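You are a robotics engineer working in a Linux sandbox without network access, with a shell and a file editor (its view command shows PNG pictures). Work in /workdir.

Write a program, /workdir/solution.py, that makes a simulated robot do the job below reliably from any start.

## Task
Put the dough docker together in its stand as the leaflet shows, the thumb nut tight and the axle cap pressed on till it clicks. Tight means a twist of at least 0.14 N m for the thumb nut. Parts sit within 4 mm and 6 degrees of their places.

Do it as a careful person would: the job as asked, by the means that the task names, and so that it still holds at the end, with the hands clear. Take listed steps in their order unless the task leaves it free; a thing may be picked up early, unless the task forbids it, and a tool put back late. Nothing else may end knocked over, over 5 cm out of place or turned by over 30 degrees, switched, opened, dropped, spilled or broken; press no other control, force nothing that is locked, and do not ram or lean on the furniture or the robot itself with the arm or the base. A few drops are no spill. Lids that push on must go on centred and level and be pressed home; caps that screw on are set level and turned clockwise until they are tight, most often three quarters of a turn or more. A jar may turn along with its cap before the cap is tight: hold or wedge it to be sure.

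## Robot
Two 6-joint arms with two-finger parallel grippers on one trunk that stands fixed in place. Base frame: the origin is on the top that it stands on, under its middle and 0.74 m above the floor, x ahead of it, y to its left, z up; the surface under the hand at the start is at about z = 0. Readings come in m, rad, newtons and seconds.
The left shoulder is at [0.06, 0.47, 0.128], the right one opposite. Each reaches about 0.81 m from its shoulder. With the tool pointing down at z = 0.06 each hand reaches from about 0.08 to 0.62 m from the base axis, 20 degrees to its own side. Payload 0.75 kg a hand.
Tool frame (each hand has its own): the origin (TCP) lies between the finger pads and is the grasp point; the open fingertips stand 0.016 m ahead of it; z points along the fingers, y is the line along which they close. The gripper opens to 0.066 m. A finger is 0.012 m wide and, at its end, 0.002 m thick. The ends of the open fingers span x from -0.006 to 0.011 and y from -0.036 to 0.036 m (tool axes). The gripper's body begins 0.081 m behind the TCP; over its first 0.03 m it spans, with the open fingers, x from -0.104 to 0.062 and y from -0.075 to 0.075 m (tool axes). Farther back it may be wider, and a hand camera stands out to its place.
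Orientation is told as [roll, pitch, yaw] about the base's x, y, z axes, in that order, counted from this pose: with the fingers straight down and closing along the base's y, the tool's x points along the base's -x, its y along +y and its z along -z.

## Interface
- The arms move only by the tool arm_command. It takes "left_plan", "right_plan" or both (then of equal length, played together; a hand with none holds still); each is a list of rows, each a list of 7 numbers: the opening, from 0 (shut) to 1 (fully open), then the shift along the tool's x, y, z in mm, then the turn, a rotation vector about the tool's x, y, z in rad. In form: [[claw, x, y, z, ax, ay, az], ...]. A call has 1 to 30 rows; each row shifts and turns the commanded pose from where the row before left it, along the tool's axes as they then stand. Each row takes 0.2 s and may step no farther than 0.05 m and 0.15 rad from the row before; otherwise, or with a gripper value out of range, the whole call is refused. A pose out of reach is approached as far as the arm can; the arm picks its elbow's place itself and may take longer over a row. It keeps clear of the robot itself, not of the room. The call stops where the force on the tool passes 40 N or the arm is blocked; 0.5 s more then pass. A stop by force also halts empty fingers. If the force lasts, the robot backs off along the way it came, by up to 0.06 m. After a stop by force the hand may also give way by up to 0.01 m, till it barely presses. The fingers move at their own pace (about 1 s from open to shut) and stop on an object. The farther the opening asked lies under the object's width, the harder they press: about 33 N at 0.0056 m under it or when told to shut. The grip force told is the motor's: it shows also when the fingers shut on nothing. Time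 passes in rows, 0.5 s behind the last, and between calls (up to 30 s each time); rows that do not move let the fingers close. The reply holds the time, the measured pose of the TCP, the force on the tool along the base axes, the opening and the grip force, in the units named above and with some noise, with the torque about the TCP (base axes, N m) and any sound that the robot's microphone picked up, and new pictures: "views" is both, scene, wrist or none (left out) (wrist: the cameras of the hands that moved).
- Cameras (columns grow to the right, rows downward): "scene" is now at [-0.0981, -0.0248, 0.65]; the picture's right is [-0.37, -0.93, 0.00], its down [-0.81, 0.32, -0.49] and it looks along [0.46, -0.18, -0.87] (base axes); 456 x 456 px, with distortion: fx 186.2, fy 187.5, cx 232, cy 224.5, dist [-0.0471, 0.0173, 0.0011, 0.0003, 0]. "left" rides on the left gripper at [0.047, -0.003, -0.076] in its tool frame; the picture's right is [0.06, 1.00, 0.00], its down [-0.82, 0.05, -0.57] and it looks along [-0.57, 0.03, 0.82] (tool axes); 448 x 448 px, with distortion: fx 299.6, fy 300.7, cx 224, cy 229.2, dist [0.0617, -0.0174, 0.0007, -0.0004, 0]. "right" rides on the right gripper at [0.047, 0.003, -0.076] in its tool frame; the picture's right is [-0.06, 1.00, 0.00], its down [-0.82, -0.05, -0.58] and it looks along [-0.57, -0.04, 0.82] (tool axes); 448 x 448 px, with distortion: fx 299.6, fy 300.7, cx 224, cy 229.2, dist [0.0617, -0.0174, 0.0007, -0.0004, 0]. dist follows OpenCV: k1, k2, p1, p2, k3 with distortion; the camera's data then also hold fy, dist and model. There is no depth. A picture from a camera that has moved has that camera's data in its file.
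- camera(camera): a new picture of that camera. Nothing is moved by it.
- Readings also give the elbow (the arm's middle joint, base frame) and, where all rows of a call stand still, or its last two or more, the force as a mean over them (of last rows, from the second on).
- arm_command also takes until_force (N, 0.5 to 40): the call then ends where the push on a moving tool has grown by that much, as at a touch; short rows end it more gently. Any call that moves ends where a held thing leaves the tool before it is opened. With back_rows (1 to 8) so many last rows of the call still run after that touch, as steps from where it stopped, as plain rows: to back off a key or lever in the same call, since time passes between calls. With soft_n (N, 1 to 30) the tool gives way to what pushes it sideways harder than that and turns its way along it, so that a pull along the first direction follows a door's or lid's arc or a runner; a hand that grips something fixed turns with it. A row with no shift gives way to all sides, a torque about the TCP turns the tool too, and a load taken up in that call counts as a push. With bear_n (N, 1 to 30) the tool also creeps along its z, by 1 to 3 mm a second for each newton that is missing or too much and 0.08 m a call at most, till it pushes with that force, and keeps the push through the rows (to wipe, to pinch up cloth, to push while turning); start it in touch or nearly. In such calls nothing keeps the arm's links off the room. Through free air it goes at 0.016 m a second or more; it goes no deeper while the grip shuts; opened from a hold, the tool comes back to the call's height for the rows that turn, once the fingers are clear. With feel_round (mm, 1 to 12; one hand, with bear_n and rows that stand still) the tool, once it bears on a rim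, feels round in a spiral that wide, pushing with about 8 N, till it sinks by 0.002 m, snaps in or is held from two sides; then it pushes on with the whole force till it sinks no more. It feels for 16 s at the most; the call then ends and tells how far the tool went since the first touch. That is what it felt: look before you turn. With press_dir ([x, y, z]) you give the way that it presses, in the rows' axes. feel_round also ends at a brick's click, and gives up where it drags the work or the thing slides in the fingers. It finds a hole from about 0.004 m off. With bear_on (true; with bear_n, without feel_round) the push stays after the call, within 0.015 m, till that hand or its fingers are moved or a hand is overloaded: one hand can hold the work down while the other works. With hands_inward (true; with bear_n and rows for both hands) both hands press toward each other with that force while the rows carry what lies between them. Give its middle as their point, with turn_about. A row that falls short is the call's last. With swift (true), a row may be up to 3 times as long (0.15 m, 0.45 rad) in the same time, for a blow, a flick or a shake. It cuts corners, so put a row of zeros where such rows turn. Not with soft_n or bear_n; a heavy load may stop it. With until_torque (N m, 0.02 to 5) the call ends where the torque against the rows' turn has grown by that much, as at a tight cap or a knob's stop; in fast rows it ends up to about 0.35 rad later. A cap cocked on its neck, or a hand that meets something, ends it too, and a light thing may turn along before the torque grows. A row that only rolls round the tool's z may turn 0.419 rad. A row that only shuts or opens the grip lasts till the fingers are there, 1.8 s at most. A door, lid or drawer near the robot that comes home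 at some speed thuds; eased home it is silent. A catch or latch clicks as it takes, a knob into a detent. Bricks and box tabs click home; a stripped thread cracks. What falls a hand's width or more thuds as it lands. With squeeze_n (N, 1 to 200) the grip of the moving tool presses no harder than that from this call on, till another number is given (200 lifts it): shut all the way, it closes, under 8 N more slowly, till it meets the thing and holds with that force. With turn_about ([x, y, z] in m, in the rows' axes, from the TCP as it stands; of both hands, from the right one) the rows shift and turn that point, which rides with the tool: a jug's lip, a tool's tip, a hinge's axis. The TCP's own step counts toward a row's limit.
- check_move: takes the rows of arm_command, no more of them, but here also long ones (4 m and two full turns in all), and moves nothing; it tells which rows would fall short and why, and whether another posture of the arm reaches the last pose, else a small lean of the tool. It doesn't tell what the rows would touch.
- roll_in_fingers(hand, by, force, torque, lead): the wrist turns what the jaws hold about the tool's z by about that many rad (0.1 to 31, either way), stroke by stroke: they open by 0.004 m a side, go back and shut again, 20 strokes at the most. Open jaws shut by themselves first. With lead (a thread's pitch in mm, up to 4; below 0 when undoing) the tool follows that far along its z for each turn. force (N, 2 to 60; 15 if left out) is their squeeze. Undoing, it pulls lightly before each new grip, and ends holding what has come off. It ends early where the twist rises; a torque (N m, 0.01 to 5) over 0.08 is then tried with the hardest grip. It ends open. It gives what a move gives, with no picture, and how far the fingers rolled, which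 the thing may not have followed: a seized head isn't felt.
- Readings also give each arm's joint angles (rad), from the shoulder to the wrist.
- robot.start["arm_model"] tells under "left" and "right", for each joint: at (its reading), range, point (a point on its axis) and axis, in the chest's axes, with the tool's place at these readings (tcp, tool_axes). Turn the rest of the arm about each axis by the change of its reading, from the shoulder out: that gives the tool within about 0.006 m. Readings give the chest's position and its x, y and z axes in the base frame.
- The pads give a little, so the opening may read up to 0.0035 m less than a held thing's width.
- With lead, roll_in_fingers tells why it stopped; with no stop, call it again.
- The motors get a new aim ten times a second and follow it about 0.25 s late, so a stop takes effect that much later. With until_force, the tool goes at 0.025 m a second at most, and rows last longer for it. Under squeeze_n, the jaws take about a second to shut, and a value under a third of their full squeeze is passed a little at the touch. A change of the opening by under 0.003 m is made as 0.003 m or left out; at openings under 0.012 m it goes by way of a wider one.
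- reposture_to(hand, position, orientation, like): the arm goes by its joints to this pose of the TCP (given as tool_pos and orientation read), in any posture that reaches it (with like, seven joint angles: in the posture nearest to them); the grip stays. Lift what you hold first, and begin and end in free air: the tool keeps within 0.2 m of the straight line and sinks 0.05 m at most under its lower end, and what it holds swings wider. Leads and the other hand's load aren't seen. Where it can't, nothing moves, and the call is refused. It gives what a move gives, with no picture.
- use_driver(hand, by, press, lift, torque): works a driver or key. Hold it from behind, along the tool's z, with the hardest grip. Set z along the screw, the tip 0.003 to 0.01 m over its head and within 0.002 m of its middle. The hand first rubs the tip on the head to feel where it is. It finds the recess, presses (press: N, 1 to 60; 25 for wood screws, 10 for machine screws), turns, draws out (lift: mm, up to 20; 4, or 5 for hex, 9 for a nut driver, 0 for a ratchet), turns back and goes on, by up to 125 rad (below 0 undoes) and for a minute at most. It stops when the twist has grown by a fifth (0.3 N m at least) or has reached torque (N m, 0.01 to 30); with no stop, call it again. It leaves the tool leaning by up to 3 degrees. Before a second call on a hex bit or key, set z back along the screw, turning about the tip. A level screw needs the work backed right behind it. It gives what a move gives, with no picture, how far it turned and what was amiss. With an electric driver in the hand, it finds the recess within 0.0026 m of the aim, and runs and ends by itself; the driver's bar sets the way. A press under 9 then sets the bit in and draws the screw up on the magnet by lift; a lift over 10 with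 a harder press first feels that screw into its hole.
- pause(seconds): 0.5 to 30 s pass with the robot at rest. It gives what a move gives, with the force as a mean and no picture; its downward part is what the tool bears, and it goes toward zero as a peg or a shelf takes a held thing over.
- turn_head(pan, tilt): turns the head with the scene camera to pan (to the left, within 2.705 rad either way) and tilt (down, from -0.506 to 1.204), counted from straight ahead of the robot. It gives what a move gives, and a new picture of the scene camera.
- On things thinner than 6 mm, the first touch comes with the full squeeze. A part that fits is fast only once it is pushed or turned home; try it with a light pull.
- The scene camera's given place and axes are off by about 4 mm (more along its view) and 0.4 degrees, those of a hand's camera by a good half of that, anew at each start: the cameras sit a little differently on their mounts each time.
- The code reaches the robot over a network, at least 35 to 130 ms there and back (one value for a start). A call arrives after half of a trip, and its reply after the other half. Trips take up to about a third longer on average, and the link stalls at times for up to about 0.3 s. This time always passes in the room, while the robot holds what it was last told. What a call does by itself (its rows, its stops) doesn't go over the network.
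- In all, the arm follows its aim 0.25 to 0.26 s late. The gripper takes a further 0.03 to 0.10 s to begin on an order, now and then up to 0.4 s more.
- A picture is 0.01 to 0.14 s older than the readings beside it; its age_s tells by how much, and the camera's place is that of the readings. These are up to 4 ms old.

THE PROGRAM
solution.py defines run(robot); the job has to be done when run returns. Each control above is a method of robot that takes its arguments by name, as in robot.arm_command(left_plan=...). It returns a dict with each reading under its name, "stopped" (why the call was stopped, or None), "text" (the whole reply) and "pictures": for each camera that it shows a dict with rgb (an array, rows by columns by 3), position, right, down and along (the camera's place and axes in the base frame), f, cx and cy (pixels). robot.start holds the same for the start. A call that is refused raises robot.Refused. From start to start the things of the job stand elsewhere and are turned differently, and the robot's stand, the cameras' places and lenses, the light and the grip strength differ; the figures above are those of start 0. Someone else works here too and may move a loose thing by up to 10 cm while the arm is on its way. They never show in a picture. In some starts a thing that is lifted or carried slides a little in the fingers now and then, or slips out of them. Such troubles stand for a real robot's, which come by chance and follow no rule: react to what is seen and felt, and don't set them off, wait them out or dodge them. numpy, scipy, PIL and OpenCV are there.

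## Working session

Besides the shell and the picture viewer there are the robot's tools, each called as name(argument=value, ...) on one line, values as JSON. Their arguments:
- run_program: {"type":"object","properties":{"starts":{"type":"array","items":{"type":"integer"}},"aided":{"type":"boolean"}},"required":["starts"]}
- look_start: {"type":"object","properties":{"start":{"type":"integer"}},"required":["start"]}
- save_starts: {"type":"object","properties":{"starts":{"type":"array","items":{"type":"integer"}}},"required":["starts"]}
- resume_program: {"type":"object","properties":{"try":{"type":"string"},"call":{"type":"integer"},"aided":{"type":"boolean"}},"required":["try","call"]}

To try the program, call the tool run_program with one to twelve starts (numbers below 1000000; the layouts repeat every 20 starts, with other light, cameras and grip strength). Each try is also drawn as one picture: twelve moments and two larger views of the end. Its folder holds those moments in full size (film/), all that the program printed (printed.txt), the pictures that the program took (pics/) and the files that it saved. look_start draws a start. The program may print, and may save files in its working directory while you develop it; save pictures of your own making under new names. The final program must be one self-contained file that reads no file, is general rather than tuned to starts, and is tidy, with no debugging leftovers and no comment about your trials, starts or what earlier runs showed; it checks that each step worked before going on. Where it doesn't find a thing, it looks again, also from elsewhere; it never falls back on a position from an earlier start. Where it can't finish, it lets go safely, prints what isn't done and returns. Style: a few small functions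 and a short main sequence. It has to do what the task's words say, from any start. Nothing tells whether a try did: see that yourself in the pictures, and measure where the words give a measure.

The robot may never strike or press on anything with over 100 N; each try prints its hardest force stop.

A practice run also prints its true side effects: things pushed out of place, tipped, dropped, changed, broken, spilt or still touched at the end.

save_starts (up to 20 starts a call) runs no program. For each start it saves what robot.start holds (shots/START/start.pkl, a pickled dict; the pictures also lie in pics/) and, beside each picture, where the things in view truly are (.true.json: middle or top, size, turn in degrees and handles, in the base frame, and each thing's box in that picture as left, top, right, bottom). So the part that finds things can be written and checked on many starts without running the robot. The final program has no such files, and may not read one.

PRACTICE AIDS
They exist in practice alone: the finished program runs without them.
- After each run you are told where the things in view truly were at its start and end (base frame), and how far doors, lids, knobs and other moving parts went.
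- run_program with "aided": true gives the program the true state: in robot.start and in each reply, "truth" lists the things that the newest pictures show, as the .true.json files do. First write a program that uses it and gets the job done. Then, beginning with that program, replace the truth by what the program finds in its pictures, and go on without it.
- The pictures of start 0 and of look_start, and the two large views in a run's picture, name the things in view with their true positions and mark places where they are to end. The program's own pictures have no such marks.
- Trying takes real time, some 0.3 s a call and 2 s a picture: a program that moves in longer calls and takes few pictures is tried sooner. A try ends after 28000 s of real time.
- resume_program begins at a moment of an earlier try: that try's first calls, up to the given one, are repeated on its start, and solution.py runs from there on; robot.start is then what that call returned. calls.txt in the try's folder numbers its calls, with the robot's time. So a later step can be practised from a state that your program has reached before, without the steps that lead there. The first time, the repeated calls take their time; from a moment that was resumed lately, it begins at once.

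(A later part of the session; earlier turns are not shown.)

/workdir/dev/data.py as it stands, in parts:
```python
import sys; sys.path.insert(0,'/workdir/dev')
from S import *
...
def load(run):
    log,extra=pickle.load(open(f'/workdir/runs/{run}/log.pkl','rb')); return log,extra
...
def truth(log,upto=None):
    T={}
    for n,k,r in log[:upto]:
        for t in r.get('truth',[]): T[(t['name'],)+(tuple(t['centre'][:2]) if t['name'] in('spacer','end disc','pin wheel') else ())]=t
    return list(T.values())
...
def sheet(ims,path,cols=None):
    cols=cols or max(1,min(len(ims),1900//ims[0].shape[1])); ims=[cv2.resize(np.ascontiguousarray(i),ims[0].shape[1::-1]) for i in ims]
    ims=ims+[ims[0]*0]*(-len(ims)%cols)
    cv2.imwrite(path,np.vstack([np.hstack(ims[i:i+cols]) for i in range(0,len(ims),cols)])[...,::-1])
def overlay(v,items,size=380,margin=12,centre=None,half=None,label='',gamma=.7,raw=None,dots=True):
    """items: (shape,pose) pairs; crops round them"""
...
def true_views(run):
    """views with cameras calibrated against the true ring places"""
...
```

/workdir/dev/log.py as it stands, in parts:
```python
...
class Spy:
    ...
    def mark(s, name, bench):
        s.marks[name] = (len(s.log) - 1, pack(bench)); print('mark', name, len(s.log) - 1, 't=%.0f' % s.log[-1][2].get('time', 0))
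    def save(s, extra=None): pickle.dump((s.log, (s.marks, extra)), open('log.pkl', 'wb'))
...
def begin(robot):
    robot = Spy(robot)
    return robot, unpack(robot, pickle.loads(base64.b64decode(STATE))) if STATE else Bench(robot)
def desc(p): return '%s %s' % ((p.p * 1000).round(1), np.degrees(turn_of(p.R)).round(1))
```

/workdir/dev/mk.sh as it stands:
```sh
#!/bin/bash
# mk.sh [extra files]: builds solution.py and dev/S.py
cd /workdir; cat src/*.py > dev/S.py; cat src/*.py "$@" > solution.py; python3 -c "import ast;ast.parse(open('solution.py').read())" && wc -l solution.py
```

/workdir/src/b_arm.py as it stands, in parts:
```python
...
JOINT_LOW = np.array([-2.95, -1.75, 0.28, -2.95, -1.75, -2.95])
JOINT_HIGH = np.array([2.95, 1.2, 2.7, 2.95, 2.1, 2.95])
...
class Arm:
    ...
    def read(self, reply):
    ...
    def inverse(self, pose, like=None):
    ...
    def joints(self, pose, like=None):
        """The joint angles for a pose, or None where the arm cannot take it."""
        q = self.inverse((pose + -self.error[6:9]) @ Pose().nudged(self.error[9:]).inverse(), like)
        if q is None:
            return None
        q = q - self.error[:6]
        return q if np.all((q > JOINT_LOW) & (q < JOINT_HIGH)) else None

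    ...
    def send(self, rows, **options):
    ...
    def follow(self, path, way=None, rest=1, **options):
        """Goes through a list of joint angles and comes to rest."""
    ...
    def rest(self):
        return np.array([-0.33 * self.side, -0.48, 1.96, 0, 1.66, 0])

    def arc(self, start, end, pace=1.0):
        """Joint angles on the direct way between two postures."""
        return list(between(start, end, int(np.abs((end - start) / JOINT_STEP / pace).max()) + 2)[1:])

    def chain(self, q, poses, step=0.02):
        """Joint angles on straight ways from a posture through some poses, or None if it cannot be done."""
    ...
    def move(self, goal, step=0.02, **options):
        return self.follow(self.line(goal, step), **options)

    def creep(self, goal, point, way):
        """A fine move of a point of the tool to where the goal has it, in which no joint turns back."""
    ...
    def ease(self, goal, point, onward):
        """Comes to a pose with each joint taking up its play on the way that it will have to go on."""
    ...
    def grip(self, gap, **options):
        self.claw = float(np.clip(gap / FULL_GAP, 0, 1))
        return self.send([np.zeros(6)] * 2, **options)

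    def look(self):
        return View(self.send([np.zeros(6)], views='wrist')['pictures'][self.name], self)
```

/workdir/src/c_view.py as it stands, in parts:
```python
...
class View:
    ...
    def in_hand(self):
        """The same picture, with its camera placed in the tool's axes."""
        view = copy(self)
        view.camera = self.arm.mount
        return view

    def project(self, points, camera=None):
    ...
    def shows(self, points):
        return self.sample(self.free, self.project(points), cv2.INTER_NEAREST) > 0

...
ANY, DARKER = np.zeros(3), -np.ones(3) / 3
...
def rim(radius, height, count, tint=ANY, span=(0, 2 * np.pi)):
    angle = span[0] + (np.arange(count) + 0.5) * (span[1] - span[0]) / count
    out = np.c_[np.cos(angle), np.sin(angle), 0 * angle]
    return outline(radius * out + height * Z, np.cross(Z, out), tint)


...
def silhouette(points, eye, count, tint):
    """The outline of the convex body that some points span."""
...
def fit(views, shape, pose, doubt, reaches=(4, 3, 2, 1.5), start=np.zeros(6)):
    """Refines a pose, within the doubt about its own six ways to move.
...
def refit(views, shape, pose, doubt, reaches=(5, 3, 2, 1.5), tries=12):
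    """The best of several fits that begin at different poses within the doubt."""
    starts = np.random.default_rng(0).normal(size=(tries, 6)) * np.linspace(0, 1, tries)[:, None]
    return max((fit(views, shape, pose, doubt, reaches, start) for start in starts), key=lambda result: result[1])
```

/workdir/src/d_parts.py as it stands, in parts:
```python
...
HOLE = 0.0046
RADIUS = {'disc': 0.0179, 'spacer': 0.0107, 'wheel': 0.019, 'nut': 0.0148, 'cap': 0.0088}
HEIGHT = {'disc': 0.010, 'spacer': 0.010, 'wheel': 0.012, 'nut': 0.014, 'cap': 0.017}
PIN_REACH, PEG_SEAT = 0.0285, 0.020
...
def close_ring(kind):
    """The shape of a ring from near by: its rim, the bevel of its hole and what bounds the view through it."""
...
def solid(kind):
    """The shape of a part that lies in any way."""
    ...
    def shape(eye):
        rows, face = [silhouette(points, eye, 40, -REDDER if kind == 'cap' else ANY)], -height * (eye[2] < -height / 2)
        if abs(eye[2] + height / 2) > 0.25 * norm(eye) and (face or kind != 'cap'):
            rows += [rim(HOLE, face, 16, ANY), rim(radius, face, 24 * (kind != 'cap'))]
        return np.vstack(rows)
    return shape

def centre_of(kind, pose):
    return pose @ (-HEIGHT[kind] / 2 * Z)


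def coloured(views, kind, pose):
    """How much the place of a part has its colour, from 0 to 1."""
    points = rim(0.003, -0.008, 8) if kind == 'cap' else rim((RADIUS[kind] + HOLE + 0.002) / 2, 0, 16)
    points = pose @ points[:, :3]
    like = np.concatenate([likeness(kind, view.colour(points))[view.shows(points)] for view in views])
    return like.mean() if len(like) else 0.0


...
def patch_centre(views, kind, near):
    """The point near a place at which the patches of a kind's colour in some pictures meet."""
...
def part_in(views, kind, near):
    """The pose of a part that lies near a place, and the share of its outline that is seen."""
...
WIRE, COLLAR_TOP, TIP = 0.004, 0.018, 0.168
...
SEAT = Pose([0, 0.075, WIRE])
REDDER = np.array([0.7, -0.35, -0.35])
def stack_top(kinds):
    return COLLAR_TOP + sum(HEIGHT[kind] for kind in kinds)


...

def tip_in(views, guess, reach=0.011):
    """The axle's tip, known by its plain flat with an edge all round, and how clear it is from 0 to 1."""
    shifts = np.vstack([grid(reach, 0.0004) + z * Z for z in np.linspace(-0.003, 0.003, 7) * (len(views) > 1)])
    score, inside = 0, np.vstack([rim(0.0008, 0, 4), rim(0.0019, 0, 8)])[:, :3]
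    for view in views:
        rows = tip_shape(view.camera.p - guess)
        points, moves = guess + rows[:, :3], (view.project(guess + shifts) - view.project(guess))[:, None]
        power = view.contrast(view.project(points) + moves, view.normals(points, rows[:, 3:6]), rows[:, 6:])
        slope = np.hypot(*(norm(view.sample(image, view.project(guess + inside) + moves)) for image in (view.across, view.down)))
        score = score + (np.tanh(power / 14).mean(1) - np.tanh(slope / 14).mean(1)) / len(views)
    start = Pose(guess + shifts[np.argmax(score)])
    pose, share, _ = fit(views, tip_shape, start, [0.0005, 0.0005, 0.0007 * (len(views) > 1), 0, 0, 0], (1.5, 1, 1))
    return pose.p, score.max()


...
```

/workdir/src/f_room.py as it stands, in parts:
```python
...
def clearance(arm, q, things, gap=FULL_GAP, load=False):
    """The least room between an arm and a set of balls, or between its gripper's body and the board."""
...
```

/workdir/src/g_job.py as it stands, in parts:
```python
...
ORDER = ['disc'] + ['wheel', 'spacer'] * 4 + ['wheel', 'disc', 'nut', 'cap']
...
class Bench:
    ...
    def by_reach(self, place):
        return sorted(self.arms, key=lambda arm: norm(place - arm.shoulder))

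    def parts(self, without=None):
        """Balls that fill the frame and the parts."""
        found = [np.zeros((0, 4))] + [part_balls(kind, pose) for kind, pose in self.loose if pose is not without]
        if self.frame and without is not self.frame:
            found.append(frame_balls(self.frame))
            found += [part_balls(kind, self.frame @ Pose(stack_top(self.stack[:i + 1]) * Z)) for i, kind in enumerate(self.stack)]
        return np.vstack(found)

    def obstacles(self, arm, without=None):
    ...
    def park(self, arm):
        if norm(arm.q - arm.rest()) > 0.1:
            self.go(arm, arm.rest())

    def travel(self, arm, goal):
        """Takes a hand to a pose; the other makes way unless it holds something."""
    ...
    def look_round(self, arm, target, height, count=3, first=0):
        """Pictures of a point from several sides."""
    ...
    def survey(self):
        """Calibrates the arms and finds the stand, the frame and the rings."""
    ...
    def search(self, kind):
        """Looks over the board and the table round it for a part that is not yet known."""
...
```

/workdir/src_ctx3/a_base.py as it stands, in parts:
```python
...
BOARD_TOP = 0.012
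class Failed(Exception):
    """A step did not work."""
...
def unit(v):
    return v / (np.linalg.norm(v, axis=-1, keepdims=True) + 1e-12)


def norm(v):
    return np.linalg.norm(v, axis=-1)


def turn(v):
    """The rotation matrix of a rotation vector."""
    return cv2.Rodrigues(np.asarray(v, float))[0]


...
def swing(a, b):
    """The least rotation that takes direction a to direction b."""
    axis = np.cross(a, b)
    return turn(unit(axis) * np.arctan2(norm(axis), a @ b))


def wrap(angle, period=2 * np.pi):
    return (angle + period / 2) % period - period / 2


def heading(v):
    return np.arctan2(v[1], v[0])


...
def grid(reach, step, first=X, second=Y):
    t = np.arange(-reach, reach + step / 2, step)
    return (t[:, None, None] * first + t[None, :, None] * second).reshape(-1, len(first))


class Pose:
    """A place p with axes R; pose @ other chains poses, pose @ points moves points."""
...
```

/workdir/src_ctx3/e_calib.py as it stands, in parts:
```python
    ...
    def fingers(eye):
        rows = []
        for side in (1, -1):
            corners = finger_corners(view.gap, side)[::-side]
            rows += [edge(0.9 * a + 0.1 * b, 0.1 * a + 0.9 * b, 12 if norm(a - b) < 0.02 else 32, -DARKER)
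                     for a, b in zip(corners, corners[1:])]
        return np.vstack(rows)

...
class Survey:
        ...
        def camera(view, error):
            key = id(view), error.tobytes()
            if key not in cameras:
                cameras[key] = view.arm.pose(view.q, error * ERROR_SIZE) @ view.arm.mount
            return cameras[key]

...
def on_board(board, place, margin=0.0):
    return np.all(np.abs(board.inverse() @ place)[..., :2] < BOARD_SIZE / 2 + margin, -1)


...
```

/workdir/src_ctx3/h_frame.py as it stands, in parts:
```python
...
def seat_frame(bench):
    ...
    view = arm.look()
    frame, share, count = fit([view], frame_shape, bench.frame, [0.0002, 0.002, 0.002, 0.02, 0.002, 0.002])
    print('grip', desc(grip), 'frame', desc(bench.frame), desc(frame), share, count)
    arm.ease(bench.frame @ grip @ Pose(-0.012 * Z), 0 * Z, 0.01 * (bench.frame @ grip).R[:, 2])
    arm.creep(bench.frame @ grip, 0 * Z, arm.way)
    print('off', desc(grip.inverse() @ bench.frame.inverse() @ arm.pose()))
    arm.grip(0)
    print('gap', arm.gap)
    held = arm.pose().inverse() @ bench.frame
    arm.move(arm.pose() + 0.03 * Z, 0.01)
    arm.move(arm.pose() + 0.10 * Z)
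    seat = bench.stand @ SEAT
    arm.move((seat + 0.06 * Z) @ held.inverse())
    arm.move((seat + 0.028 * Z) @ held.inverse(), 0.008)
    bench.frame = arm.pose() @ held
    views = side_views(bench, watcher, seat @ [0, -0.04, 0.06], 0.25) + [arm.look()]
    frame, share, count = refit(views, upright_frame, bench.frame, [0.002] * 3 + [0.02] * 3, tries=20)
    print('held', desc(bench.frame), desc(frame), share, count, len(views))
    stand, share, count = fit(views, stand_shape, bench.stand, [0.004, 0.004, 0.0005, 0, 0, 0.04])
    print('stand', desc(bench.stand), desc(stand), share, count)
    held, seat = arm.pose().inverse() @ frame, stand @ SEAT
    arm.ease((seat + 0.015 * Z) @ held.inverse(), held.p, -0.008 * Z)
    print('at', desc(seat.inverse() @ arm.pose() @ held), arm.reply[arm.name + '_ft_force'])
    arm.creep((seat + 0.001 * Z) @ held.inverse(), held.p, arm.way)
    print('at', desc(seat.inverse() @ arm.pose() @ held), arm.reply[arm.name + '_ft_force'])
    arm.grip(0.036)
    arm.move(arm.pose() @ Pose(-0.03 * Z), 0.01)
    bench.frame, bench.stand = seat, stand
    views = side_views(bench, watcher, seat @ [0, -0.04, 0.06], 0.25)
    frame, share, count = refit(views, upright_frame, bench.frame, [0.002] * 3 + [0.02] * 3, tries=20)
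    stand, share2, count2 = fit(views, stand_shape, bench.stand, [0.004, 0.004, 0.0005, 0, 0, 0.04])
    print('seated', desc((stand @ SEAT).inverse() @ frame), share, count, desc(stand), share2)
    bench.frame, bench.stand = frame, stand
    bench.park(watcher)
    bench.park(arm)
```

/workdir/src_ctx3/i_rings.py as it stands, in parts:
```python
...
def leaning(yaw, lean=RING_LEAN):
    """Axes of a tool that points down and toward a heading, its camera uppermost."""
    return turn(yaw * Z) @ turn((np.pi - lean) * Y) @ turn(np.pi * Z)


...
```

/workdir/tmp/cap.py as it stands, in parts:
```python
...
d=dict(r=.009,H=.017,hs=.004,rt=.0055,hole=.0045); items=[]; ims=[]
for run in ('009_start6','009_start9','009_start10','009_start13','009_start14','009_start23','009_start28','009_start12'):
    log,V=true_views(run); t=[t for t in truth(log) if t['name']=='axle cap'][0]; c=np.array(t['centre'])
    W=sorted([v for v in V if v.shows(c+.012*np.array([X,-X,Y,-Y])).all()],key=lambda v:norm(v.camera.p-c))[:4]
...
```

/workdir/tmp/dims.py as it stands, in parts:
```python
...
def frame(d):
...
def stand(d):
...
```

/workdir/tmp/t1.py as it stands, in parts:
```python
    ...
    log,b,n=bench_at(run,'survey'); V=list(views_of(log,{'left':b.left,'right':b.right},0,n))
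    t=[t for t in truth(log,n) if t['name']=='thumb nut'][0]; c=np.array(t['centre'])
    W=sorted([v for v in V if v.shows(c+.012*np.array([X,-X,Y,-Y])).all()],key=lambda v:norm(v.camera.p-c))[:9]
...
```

```bash
cd /workdir && git init -q 2>/dev/null; rm src/i_rings.py; cat > src/i_hands.py <<'E'


# ---------------------------------------------------------------- taking parts and setting them down

HOLD = {'disc': (0.003, 0, 0.01), 'spacer': (0.003, 0, 0.01), 'wheel': (0.0015, 0, 0.007), 'nut': (0.002, 0, 0.0125), 'cap': (0.003, 0, 0.013)}
RING_LEAN = 0.48  # the hand's camera then looks straight down through the hole
GOOD_LEANS = (0.0, 0.25, RING_LEAN, 0.8)  # a part that is held so can be brought onto the axle


def leaning(yaw, lean=0.0):
    """Axes of a tool that points down and toward a heading, its camera uppermost."""
    return turn(yaw * Z) @ turn((np.pi - lean) * Y) @ turn(np.pi * Z)


def fingertips(gap):
    return np.array([[x, side * (gap / 2 + 0.002), z] for x, z in ((-0.002, 0.0168), (0.009, 0.0174)) for side in (1, -1)])


def above_ground(bench, points):
    return np.min(points[:, 2] - BOARD_TOP * on_board(bench.board, points, 0.005))


def strain(q):
    """How awkward a posture is: near the joints' ends, stretched or with a straight wrist."""
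    margins = np.r_[q - JOINT_LOW, JOINT_HIGH - q + [0, 0, 0.25, 0, 0, 0], q[2] - 0.4, abs(q[4]) - 0.2]
    return np.sum(np.clip(0.5 - margins, 0, None) ** 2) + 0.02 * q[3] ** 2


def best_way(bench, arm, options, gap, without=None):
    """Of some lists of poses, each with a cost, the one that the arm goes through best, or None."""
    things, best = bench.obstacles(arm, without), (np.inf, None)
    for cost, poses in sorted(options, key=lambda option: option[0]):
        q = arm.joints(poses[0]) if cost < best[0] else None
        path = None if q is None else arm.chain(q, poses[1:], 0.03)
        if path and np.all([q, path[-1]] < JOINT_HIGH - 0.04) and np.all([q, path[-1]] > JOINT_LOW + 0.04):
            room = min(clearance(arm, q, things, gap) for q in [q] + path)
            cost += max(strain(q) for q in [q] + path) + 0.02 * norm(q - arm.q) + 30 * max(0.025 - room, 0)
            best = (cost, poses) if room > 0.002 and cost < best[0] else best
    return best[1]


def opening(kind):
    return 0.065 if kind == 'wheel' else 2 * RADIUS[kind] + 0.012


def grasps(bench, kind, pose):
    """The ways to come down on a part and take it by its rim, each with a cost."""
    centre, hold = centre_of(kind, pose), np.array(HOLD[kind])
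    pegged = pose.R[2, 2] > 0.99 and centre[2] - HEIGHT[kind] / 2 > BOARD_TOP + 0.005
    axes = pose.R if kind == 'wheel' else swing(Z, pose.R[:, 2]) @ turn(heading(pose.R[:, 2]) * Z)
    yaws = np.arange(0, 2 * np.pi - 0.01, np.pi / (5 if kind == 'wheel' else 10))
    for yaw, lean in product(yaws, GOOD_LEANS + tuple(np.arange(0.95, 6.1, 0.15))):
        tool = Pose(centre, axes @ leaning(yaw, lean)) @ Pose(-hold)
        tool = tool + max(0.0015 - above_ground(bench, tool @ fingertips(opening(kind))), 0) * Z
        if tool.R[2, 2] < -0.6 and abs(tool.R[2, 1]) < 0.3 and (tool.inverse() @ centre)[2] < 0.0155:
            cost = 0.8 * abs(lean - RING_LEAN * pegged) if lean in GOOD_LEANS else 2 + abs(wrap(lean))
            yield cost + 2 * abs(tool.R[2, 1]), [tool + 0.05 * Z, tool]


def measure_load(arm, views):
    """Finds how the part lies in the fingers."""
    kind, held = arm.load
    views, shape = [view.in_hand() for view in views], solid(kind) if kind == 'cap' else close_ring(kind)
    near = fit(views, shape, held, [0.001, 0.001, 0.0005, 0.015, 0.015, 0], (4, 2, 1.5, 1))
    far = refit(views, shape, held, [0.002, 0.002, 0.0015, 0.08, 0.08, 0], (8, 4, 2, 1.5, 1), 20)
    arm.load = kind, (far if far[1] > near[1] + 0.12 else near)[0]
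    print('  load', desc(held.inverse() @ arm.load[1]), 'share %.2f %.2f' % (near[1], far[1]))


def pick(bench, kind, pose):
    """Takes a part that lies about. Gives the arm that holds it."""
    options, gap = list(grasps(bench, kind, pose)), opening(kind)
    for arm in bench.by_reach(pose.p):
        way = best_way(bench, arm, options, gap, pose)
        if way:
            break
    else:
        bench.forget(pose)
        raise Failed(f'there is no room to take the {kind}')
    arm.grip(gap)
    bench.travel(arm, way[0])
    view = arm.look()
    bench.forget(pose)
    seen, share, _ = fit([view], solid(kind), pose, [0.001, 0.001, 0.0005, 0, 0, 0])
    print(' pick', kind, arm.name, 'lean %.2f' % np.arccos(-way[1].R[:, 2] @ pose.R[:, 2] * .9999), 'seen %.2f colour %.2f' % (share, coloured([view], kind, seen)), ((seen.p - pose.p) * 1000).round(1))
    if share < 0.3 or coloured([view], kind, seen) < 0.3 or norm(seen.p - pose.p) > 0.003:
        raise Failed(f'the {kind} is not where it was')
    goal = way[1] + (seen.p - pose.p) * [1, 1, 0]
    hold = goal.inverse() @ centre_of(kind, seen)
    arm.ease(goal + 0.012 * Z, hold, -0.008 * Z)
    arm.creep(goal, hold, arm.way)
    if arm.pose().p[2] > goal.p[2] + 0.0015:
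        arm.creep(goal, hold, arm.way)
    print('  off', ((arm.pose() @ hold - goal @ hold) * 1000).round(1))
    if arm.pose().p[2] > goal.p[2] + 0.004:
        bench.pegs += list(arm.pose() @ fingertips(gap) - 0.003 * Z)
        raise Failed(f'something is in the way of the fingers at the {kind}')
    arm.grip(0)
    if not 1.5 * RADIUS[kind] < arm.gap < gap - 0.006:
        raise Failed(f'the fingers have missed the {kind}')
    held = arm.pose().inverse() @ seen
    arm.load = kind, held + -centre_of(kind, held)[1] * Y
    arm.move(arm.pose() + 0.012 * Z, 0.004)
    arm.move(arm.pose() + 0.04 * Z)
    return arm


def put_down(bench, arm):
    """Sets the held part on a free spot of the board: upright if the hand can, else on its side."""
    (kind, held), things, options = arm.load, bench.obstacles(arm), []
    spot = max(bench.board @ (grid(0.06, 0.03) + 0.06 * X),
               key=lambda spot: min(np.min(norm((things[:, :3] - spot)[:, :2])[things[:, 2] < 0.1]), 0.1) - 0.1 * norm(spot - arm.shoulder))
    body = held @ np.vstack([rim(PIN_REACH if kind == 'wheel' else RADIUS[kind], z, 24)[:, :3] for z in (0, -HEIGHT[kind])])
    for yaw, lean in product(np.arange(12) * np.pi / 6, np.arange(-0.9, 0.7, 0.05)):
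        tool = Pose(spot, leaning(yaw, lean)) @ Pose(-centre_of(kind, held))
        tool = tool + (0.0008 - above_ground(bench, tool @ np.vstack([body, fingertips(arm.gap)]))) * Z
        upright = (tool @ held).R[2, 2]
        tilt = np.arccos(np.clip(upright if kind == 'cap' else abs(upright), -1, 1))
        if tilt < 0.3 or abs(tilt - np.pi / 2) < 0.25:
            options.append((3 * min(tilt, 0.7 + abs(tilt - np.pi / 2)), [tool + 0.04 * Z, tool]))
    way = best_way(bench, arm, options, arm.gap + 0.012)
    if not way:
        raise Failed(f'there is no room to set the {kind} down')
    print(' put down', kind, desc(way[1] @ held))
    bench.travel(arm, way[0])
    arm.ease(way[1] + 0.008 * Z, held.p, -0.008 * Z)
    arm.creep(way[1], held.p, arm.way)
    arm.release()
    arm.move(arm.pose() + 0.04 * Z, 0.01)
    bench.last_seen = spot


def fetch(bench, kind):
    """Finds and takes a part, turning it upright on the board first if need be. Gives the arm that holds it."""
    for _ in range(5):
        while sum(other == kind for other, _ in bench.loose) < ORDER[len(bench.stack):].count(kind):
            bench.search(kind)
        poses = [pose for other, pose in bench.loose if other == kind]
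        arm = pick(bench, kind, min(poses, key=lambda pose: norm(pose.p - bench.by_reach(pose.p)[0].shoulder)))
        axis = arm.load[1].R[:, 2]
        if -0.1 < np.arctan2(axis[0], -axis[2]) < 0.9:
            measure_load(arm, [arm.look()])
            return arm
        put_down(bench, arm)
    raise Failed(f'the {kind} cannot be turned upright')
E
cat > src/j_axle.py <<'E'


# ---------------------------------------------------------------- putting parts on the axle

PITCH, THREAD_LENGTH, TIGHT = 0.00125, 0.008, 0.25  # the twist as read includes the wrist's friction


def note_tip(bench, views):
    """Finds the axle's tip, and from it how the frame leans in its stand."""
    tip, clear = tip_in(views, bench.frame @ (TIP * Z))
    seat = bench.stand @ SEAT
    print('  tip', ((tip - seat @ (TIP * Z)) * 1000).round(1), round(clear, 2))
    bench.frame = Pose(tip, swing(Z, unit(tip - seat.p)) @ seat.R) @ Pose(-TIP * Z)
    return clear


def thread(bench, arm, depth):
    """Brings the hole of the held part onto the axle and slides it down by some depth."""
    def at(height):
        kind, held = arm.load
        return bench.frame @ Pose((TIP + HEIGHT[kind] + height) * Z, spin) @ held.inverse()

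    options = []
    for yaw in np.arange(10) * np.pi / 5:
        spin = turn(yaw * Z)
        options.append((0, [at(0.02), at(-depth)]))
    way = best_way(bench, arm, options, arm.gap, bench.frame)
    if not way:
        raise Failed('there is no room to reach the axle')
    spin = (bench.frame.inverse() @ way[0] @ arm.load[1]).R
    sight = way[0].R @ (arm.load[1].p - arm.mount.p)
    shadow, aside = sight * [1, 1, 0] * 0.025 / -sight[2], 0.042 * unit(way[0].R[:, 0] * [1, 1, 0])
    bench.travel(arm, at(0.03) + (-aside - shadow))
    for _ in range(5):
        views = []
        for side in (-1, 1):
            arm.move(at(0.012) + (side * aside - shadow), 0.015)
            views.append(arm.look())
        note_tip(bench, views)
        measure_load(arm, views)
        mouth = arm.load[1] @ (-HEIGHT[arm.load[0]] * Z)
        arm.ease(at(0.002), mouth, -0.008 * Z)
        before = bench.frame.inverse() @ arm.pose() @ mouth - TIP * Z
        arm.creep(at(-0.009), mouth, arm.way)
        inside = TIP - (bench.frame.inverse() @ arm.pose() @ mouth)[2]
        print('  before', (before * 1000).round(1), 'inside %.1f' % (inside * 1000))
        if inside > 0.0045:
            return arm.move(arm.pose() + (inside - depth) * bench.frame.R[:, 2], 0.006)
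        arm.move(arm.pose() + 0.014 * Z, 0.005)
    raise Failed(f'the {arm.load[0]} does not go onto the axle')


def rise(bench, arm):
    """Opens the fingers and takes them up past the axle's tip."""
    arm.release()
    arm.move(arm.pose() + max(TIP + 0.035 - (bench.frame.inverse() @ arm.pose()).p[2], 0.02) * bench.frame.R[:, 2], 0.012)


def height_off(bench, arm, kind):
    """How far a part on the axle is above its place, or None if it is not to be seen there."""
    views = bench.look_round(arm, bench.frame @ ((TIP - 0.03) * Z), 0.25, first=bench.round)
    note_tip(bench, views)
    top = stack_top(bench.stack + [kind])
    fits = [fit(views, lambda eye: rim(RADIUS[kind], 0, 40), bench.frame @ Pose((top + more) * Z), [0.001, 0.001, 0.002, 0, 0, 0], (3, 2, 1.5))
            for more in (0, 0.004, 0.008)]
    pose, share, _ = max(fits, key=lambda result: result[1] + coloured(views, kind, result[0]))
    off = bench.frame.inverse() @ pose.p - top * Z
    print('  on axle', kind, (off * 1000).round(1), 'share %.2f colour %.2f' % (share, coloured(views, kind, pose)))
    return off[2] if share > 0.3 and coloured(views, kind, pose) > 0.4 else None


def stack_ring(bench, kind):
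    arm = fetch(bench, kind)
    thread(bench, arm, min(0.055 + HEIGHT[kind], TIP - stack_top(bench.stack) - 0.005))
    rise(bench, arm)
    off = height_off(bench, arm, kind)
    if off is None or abs(off) > 0.003:
        raise Failed(f'the {kind} is not in its place')


def grip_nut(bench, arm, height):
    """Takes the nut from above, closing along the line on which the frame can rock."""
    seat = bench.stand @ SEAT
    hold = np.array([0.001, 0, 0.014])
    centre = seat @ ((stack_top(ORDER[:-1]) - HEIGHT['nut'] / 2 + height) * Z)
    goals = [Pose(centre, seat.R @ leaning(yaw)) @ Pose(-hold) for yaw in (np.pi / 2, -np.pi / 2)]
    goal = min(goals, key=lambda goal: abs(arm.inverse(goal)[5]))
    if arm.gap < 0.055:
        arm.grip(0.06)
    if norm(arm.pose().p - goal.p) > 0.02:
        bench.travel(arm, goal + 0.06 * Z)
    else:
        arm.follow(arm.arc(arm.q, np.r_[arm.q[:5], arm.joints(goal)[5]]))
    arm.ease(goal, hold, -0.004 * Z)
    arm.grip(0)
    if abs(arm.gap - 2 * RADIUS['nut'] + 0.002) > 0.003:
        raise Failed('the fingers have missed the nut')


def twist(arm):
    return -arm.pose().R[:, 2] @ arm.reply[arm.name + '_ft_torque']


def screw_nut(bench, arm, height):
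    """Turns the nut down in half turns, then tight in small steps."""
    snug = height < 0.001
    for _ in range(24):
        grip_nut(bench, arm, height)
        start = arm.q[5]
        for _ in range(25 * snug):
            arm.send([[0, 0, 0, 0, 0, 0.02], np.zeros(6)])
            print('   step q6 %.3f T %.3f' % (arm.q[5], twist(arm)), arm.gap)
            if twist(arm) > TIGHT:
                return
        step = [0, 0, 0.12 * PITCH * 1000 / (2 * np.pi), 0, 0, 0.12]
        snug = bool(arm.send([step] * int(min(2.9 - arm.q[5], np.pi) / 0.12), until_torque=0.1)['stopped'])
        height = max(height - (arm.q[5] - start) * PITCH / (2 * np.pi), 0)
        print('  stroke %.2f..%.2f' % (start, arm.q[5]), 'z %.1f' % (arm.pose().p[2] * 1000), 'T %.2f' % twist(arm), 'height %.1f' % (height * 1000), arm.gap)
    raise Failed('the nut does not get tight')


def fit_nut(bench, kind):
    arm = fetch(bench, kind)
    thread(bench, arm, TIP - stack_top(bench.stack) - THREAD_LENGTH)
    rise(bench, arm)
    off = height_off(bench, arm, kind)
    screw_nut(bench, bench.right, off)
    rise(bench, bench.right)
    off = height_off(bench, bench.right, kind)
E
python3 - <<'E'
def sub(f,a,b):
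    s=open(f).read(); assert s.count(a)==1,(f,a,s.count(a)); open(f,'w').write(s.replace(a,b))
sub('/workdir/src/b_arm.py',"""    def look(self):""","""    def release(self):
        self.load = None
        self.grip(max(self.gap + 0.012, 0.03))

    def look(self):""")
sub('/workdir/src/g_job.py',"""    def parts(self, without=None):""",'''    def forget(self, pose):
        self.loose, self.last_seen = [part for part in self.loose if part[1] is not pose], pose.p

    def parts(self, without=None):''')
sub('/workdir/src/d_parts.py',"def tip_in(views, guess, reach=0.011)","def tip_in(views, guess, reach=0.014)")
f='/workdir/src/h_frame.py'
sub(f,"""    held = arm.pose().inverse() @ bench.frame
    arm.move(arm.pose() + 0.03 * Z, 0.01)""","""    held = arm.pose().inverse() @ bench.frame
    arm.load = 'frame', held
    arm.move(arm.pose() + 0.03 * Z, 0.01)""")
sub(f,"    arm.grip(0.036)\n","    arm.release()\n")
sub(f,"""    bench.park(watcher)
    bench.park(arm)
""","")
E
cat > dev/e10.py <<'E'
def run(robot):
    robot, bench = begin(robot)
    try:
        if not bench.stand:
            s = bench.survey()
            print('survey', s.spread, len(bench.loose), desc(bench.stand), desc(bench.frame))
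            for kind in ('nut', 'cap'): bench.search(kind)
            robot.mark('survey', bench)
        if bench.frame.R[2, 2] < 0.5:
            seat_frame(bench)
            robot.mark('frame', bench)
        for kind in ORDER[len(bench.stack):-1]:
            for attempt in range(3):
                try:
                    (fit_nut if kind == 'nut' else stack_ring)(bench, kind); break
                except Failed as e:
                    print('FAILED', e); bench.round += 1
                    for arm in bench.arms:
                        if norm(arm.q - arm.rest()) > .1:
                            arm.release(); arm.move(arm.pose() + .03 * Z)
            else: raise Failed('gave up')
            bench.stack.append(kind)
            robot.mark('ring%d' % len(bench.stack), bench)
        arm = fetch(bench, 'cap')
        robot.mark('cap', bench)
    except Exception:
        print(traceback.format_exc()[-600:])
    robot.save()
    print('.\n' * 900)
E
dev/mk.sh dev/log.py dev/e10.py
cat > tmp/t2.py <<'E'
import sys,time; sys.path.insert(0,'/workdir/dev')
from data import *
ims=[]
for run in ('009_start6','009_start9','009_start10','009_start13','009_start14','009_start23','009_start28','009_start12'):
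  log,V=true_views(run)
  for kind,name in (('cap','axle cap'),('nut','thumb nut'),('spacer','spacer'),('wheel','pin wheel'),('disc','end disc')):
    t=[t for t in truth(log) if t['name']==name][0]; c=np.array(t['centre'])
    W=sorted([v for v in V if v.shows(c+.02*np.array([X,-X,Y,-Y])).all()],key=lambda v:norm(v.camera.p-c))[:3]
    t0=time.time(); pc=patch_centre(W,kind,c+[.01,-.008,.005]); p,s=part_in(W,kind,c+[.01,-.008,.005])
    print(run[4:],kind,t['tilt'],len(W),((pc-c)*1e3).round(1),round(s,2),((centre_of(kind,p)-c)*1e3).round(1),np.degrees(np.arccos(p.R[2,2])).round(1),'col %.2f'%coloured(W,kind,p),'%.1fs'%(time.time()-t0), np.degrees(heading(p.R[:,0])).round() if kind=='wheel' else '')
E
python3 tmp/t2.py
```

```text
1427 solution.py
start6 cap 139 3 [ 0.4  0.9 -0.3] 0.67 [-0.1  0.2 -1.3] 142.5 col 1.00 0.6s 
start6 nut 0 3 [0.3 0.8 2. ] 0.58 [ 0.1  0.1 -0.8] 0.0 col 0.99 0.5s 
start6 spacer 0 3 [-0.2 -0.1  3. ] 0.8 [-0.1 -0.5  1.4] 0.0 col 1.00 0.5s 
start6 wheel 0 3 [ 0.2 -0.3 -0.9] 0.74 [-0.1 -0.1 -0.3] 0.0 col 1.00 0.4s -18.0
start6 disc 0 3 [0.6 0.  0.4] 0.73 [ 0.5  0.1 -1.9] 0.0 col 1.00 0.5s 
start9 cap 180 3 [-0.2  0.2  2.7] 0.88 [-0.3 -0.2  0.6] 176.8 col 0.89 0.6s 
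start9 nut 0 3 [-0.1  1.5  1.2] 0.64 [0.3 0.  0.7] 0.0 col 0.77 0.4s 
start9 spacer 0 3 [-0.1  0.2  2.5] 0.8 [ 0.1 -0.4  0.8] 0.0 col 0.91 0.4s 
start9 wheel 0 3 [ 0.8 -1.1  0. ] 0.7 [-0.   0.2  0.2] 0.0 col 1.00 0.4s 18.0
start9 disc 0 3 [-0.4 -1.6  0.1] 0.92 [ 0.5  0.4 -1.3] 0.0 col 0.79 0.4s 
start10 cap 160 3 [-1.9 -1.1  1.5] 0.72 [ 0.3  0.6 -1.4] 148.5 col 1.00 0.6s 
start10 nut 0 3 [-0.  -0.   2.8] 0.71 [-0.1  0.  -1.3] 0.0 col 1.00 0.5s 
start10 spacer 0 3 [0.1 0.1 3.4] 0.82 [ 0.  -0.   0.9] 0.0 col 1.00 0.5s 
start10 wheel 0 3 [ 0.2 -0.6  2.1] 0.75 [-0.2  0.   0. ] 0.0 col 1.00 0.4s 18.0
start10 disc 0 3 [ 0.4  0.2 -0.4] 0.82 [ 0.1  0.2 -0.3] 0.0 col 1.00 0.4s 
start13 cap 0 3 [-0.1  0.1  0.3] 0.76 [ 0.1 -0.1 -1.7] 179.7 col 1.00 0.6s 
start13 nut 0 3 [-0.6 -0.3  1.9] 0.7 [ 0.3  0.3 -0.4] 0.0 col 0.70 0.5s 
start13 spacer 0 3 [-0.5  0.2  2.7] 0.8 [-0.2 -0.1  0.1] 0.0 col 0.99 0.5s 
start13 wheel 0 3 [0.2 0.5 0.8] 0.76 [-0.1  0.   0.2] 0.0 col 1.00 0.5s 18.0
start13 disc 0 3 [ 0.9 -0.1  0.3] 0.87 [ 0.1 -0.   0.1] 0.0 col 0.98 0.5s 
start14 cap 90 3 [ 0.1  0.2 -0.1] 0.75 [ 0.2  0.1 -0.4] 86.2 col 1.00 0.6s 
start14 nut 0 3 [0.5 0.8 1.6] 0.77 [ 0.5  0.8 -1.8] 0.0 col 1.00 0.5s 
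start14 spacer 0 3 [ 0.  -0.4  3.6] 0.8 [-0.1 -0.2  0.8] 0.0 col 1.00 0.5s 
start14 wheel 0 3 [ 0.5 -1.  -0.8] 0.68 [-0.2 -0.1 -0.7] 0.0 col 1.00 0.5s -18.0
start14 disc 0 3 [0.5 0.1 0.6] 0.91 [ 0.3  0.2 -1.2] 0.0 col 1.00 0.5s 
start23 cap 89 3 [ 1.3 -0.1 -0.4] 0.62 [2.9 0.2 0.5] 107.5 col 1.00 0.6s 
start23 nut 0 3 [-0.9 -1.6  2.7] 0.72 [ 0.2 -0.4 -0.6] 0.0 col 0.85 0.4s 
start23 spacer 0 3 [ 0.  -0.2  3.7] 0.81 [ 0.2 -0.1  0.9] 0.0 col 1.00 0.4s 
start23 wheel 0 3 [ 0.1 -1.   0.7] 0.78 [-0.1 -0.1 -0.3] 0.0 col 1.00 0.4s -18.0
start23 disc 0 3 [ 0.3 -0.2 -0.8] 0.9 [ 0.3  0.3 -1. ] 0.0 col 0.90 0.4s 
start28 cap 90 3 [-0.3 -1.6  2.1] 0.85 [-0.5 -0.3  2.3] 92.8 col 0.99 0.6s 
start28 nut 0 3 [ 0.1 -0.   4.8] 0.62 [ 0.1 -0.   0.1] 0.0 col 1.00 0.5s 
start28 spacer 0 3 [-0.3 -0.   2.4] 0.81 [-0.2 -0.1 -0.2] 0.0 col 0.99 0.5s 
start28 wheel 0 3 [3.1 2.2 4.5] 0.8 [-0.4 -0.  -0.3] 0.0 col 1.00 0.4s -18.0
start28 disc 0 3 [ 0.3 -0.8 -0.2] 0.9 [ 0.3  0.1 -0.9] 0.0 col 0.87 0.4s 
start12 cap 0 3 [-0.4 -0.1 -1.2] 0.8 [-0.4 -0.2 -2.9] 177.8 col 1.00 0.6s 
start12 nut 0 3 [-0.1  0.2  3. ] 0.67 [-0.1  0.  -0.8] 0.0 col 1.00 0.4s 
start12 spacer 0 3 [0.  0.1 3.4] 0.85 [0.  0.1 0.3] 0.0 col 1.00 0.4s 
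start12 wheel 0 3 [1.2 0.4 9. ] 0.78 [0.1 0.  0.3] 0.0 col 1.00 0.4s 18.0
start12 disc 0 3 [0.8 0.  0.6] 0.86 [ 0.3 -0.  -0.9] 0.0 col 1.00 0.4s 
```

```bash
cd /workdir && cat > tmp/t1.py <<'E'
import sys; sys.path.insert(0,'/workdir/dev')
from data import *
ims=[]
for run in ('009_start6','009_start9','009_start10','009_start13','009_start14','009_start23','009_start28','009_start12'):
    log,V=true_views(run)
    t=[t for t in truth(log) if t['name']=='axle cap'][0]; c=np.array(t['centre'])
    W=sorted([v for v in V if v.shows(c+.012*np.array([X,-X,Y,-Y])).all()],key=lambda v:norm(v.camera.p-c))[:4]
    row=[overlay(v,[],size=190,centre=v.project(c),half=22,label='%s t%d %.0f'%(run[-2:],t['tilt'],1000*norm(v.camera.p-c)),gamma=.8) for v in W]
    ims+=row+[row[0]*0]*(4-len(row))
sheet(ims,'tmp/a.png',8)
E
python3 tmp/t1.py
```

```text
(no output)
```

View /workdir/tmp/a.png

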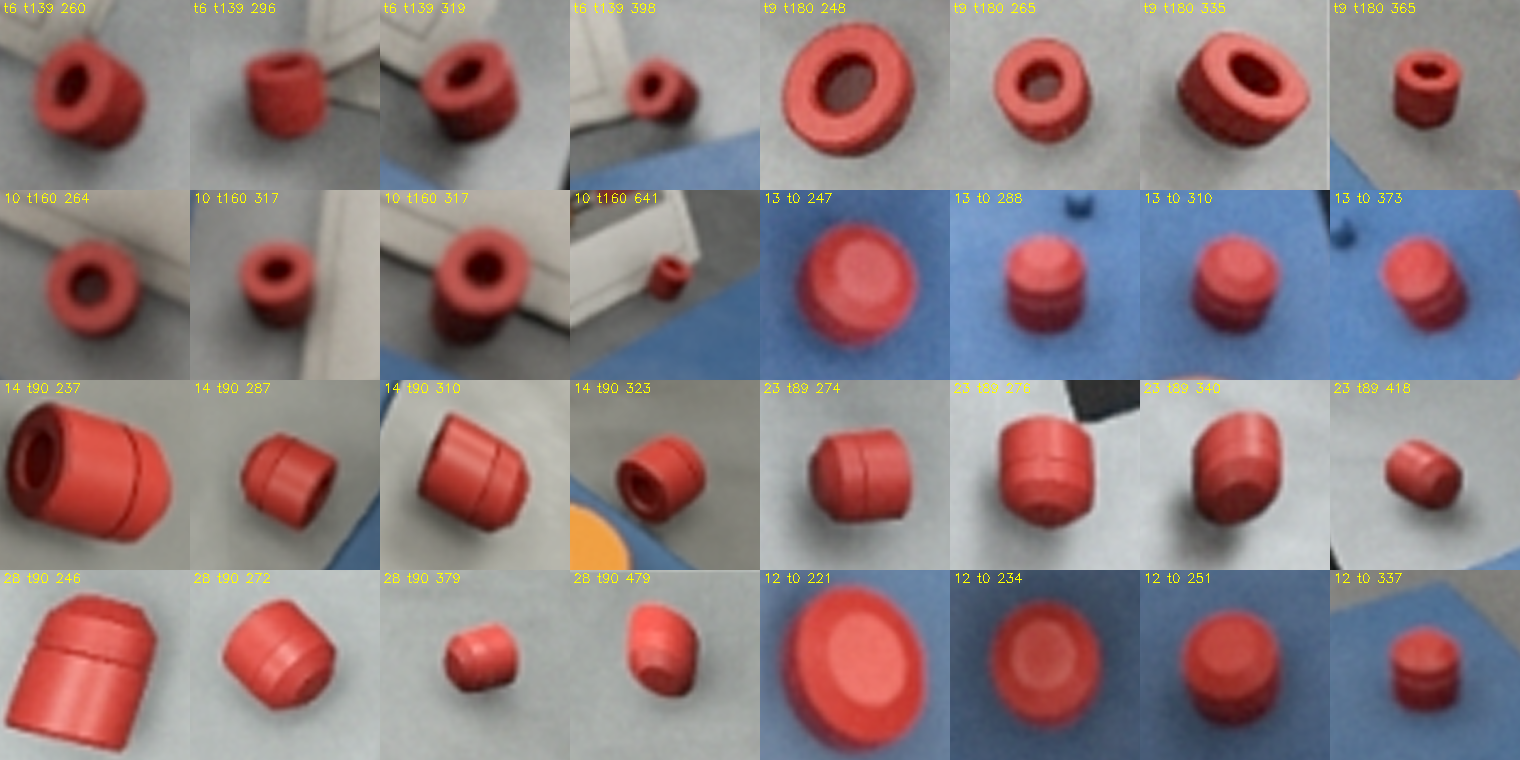

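```bash
cd /workdir && python3 - <<'E'
def sub(f,a,b):
    s=open(f).read(); assert s.count(a)==1,(f,a,s.count(a)); open(f,'w').write(s.replace(a,b))
sub('src/d_parts.py',"""        rows, face = [silhouette(points, eye, 40, -REDDER if kind == 'cap' else ANY)], -height * (eye[2] < -height / 2)
        if abs(eye[2] + height / 2) > 0.25 * norm(eye) and (face or kind != 'cap'):
            rows += [rim(HOLE, face, 16, ANY), rim(radius, face, 24 * (kind != 'cap'))]
        return np.vstack(rows)
""","""        slope = unit(eye + height / 2 * Z)[2]
        if kind == 'cap':
            return np.vstack([silhouette(points, eye, 40, -REDDER)] + [rim(0.0044, -height, 16, DARKER)] * int(slope < -0.25))
        face = [rim(HOLE, -height * (slope < 0), 16), rim(radius, -height * (slope < 0), 24)]
        return np.vstack([silhouette(points, eye, 40, ANY)] + face * int(abs(slope) > 0.25))
""")
E
dev/mk.sh dev/log.py dev/e10.py; sed -i "s/for kind,name in (.*/for kind,name in (('cap','axle cap'),):/" tmp/t2.py; python3 tmp/t2.py
```

```text
1428 solution.py
start6 cap 139 3 [ 0.4  0.9 -0.3] 0.69 [-0.1  0.2 -1.4] 142.9 col 1.00 0.7s 
start9 cap 180 3 [-0.2  0.2  2.7] 0.86 [-0.4 -0.4  0.5] 173.5 col 0.92 0.7s 
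start10 cap 160 3 [-1.9 -1.1  1.5] 0.77 [ 0.4  0.7 -1.2] 147.1 col 1.00 0.7s 
start13 cap 0 3 [-0.1  0.1  0.3] 0.92 [ 0.1 -0.1  1.3] 0.0 col 1.00 0.6s 
start14 cap 90 3 [ 0.1  0.2 -0.1] 0.76 [ 0.2  0.2 -0.2] 86.0 col 1.00 0.6s 
start23 cap 89 3 [ 1.3 -0.1 -0.4] 0.63 [1.9 0.1 0.6] 84.7 col 1.00 0.6s 
start28 cap 90 3 [-0.3 -1.6  2.1] 0.85 [-0.5 -0.3  2.3] 92.8 col 0.99 0.6s 
start12 cap 0 3 [-0.4 -0.1 -1.2] 0.99 [-0.4 -0.1 -0.3] 0.0 col 1.00 0.6s 
```

```bash
cd /workdir && sed -i "s/print('.\\\\n' \* 900)/print(' ' * 2000 + '.')/" dev/e10.py && tail -2 dev/e10.py && dev/mk.sh dev/log.py dev/e10.py
git add -A src dev/*.py >/dev/null 2>&1; git commit -qm wip
```

```text
    robot.save()
    print(' ' * 2000 + '.')
1428 solution.py
bash: git: command not found
```

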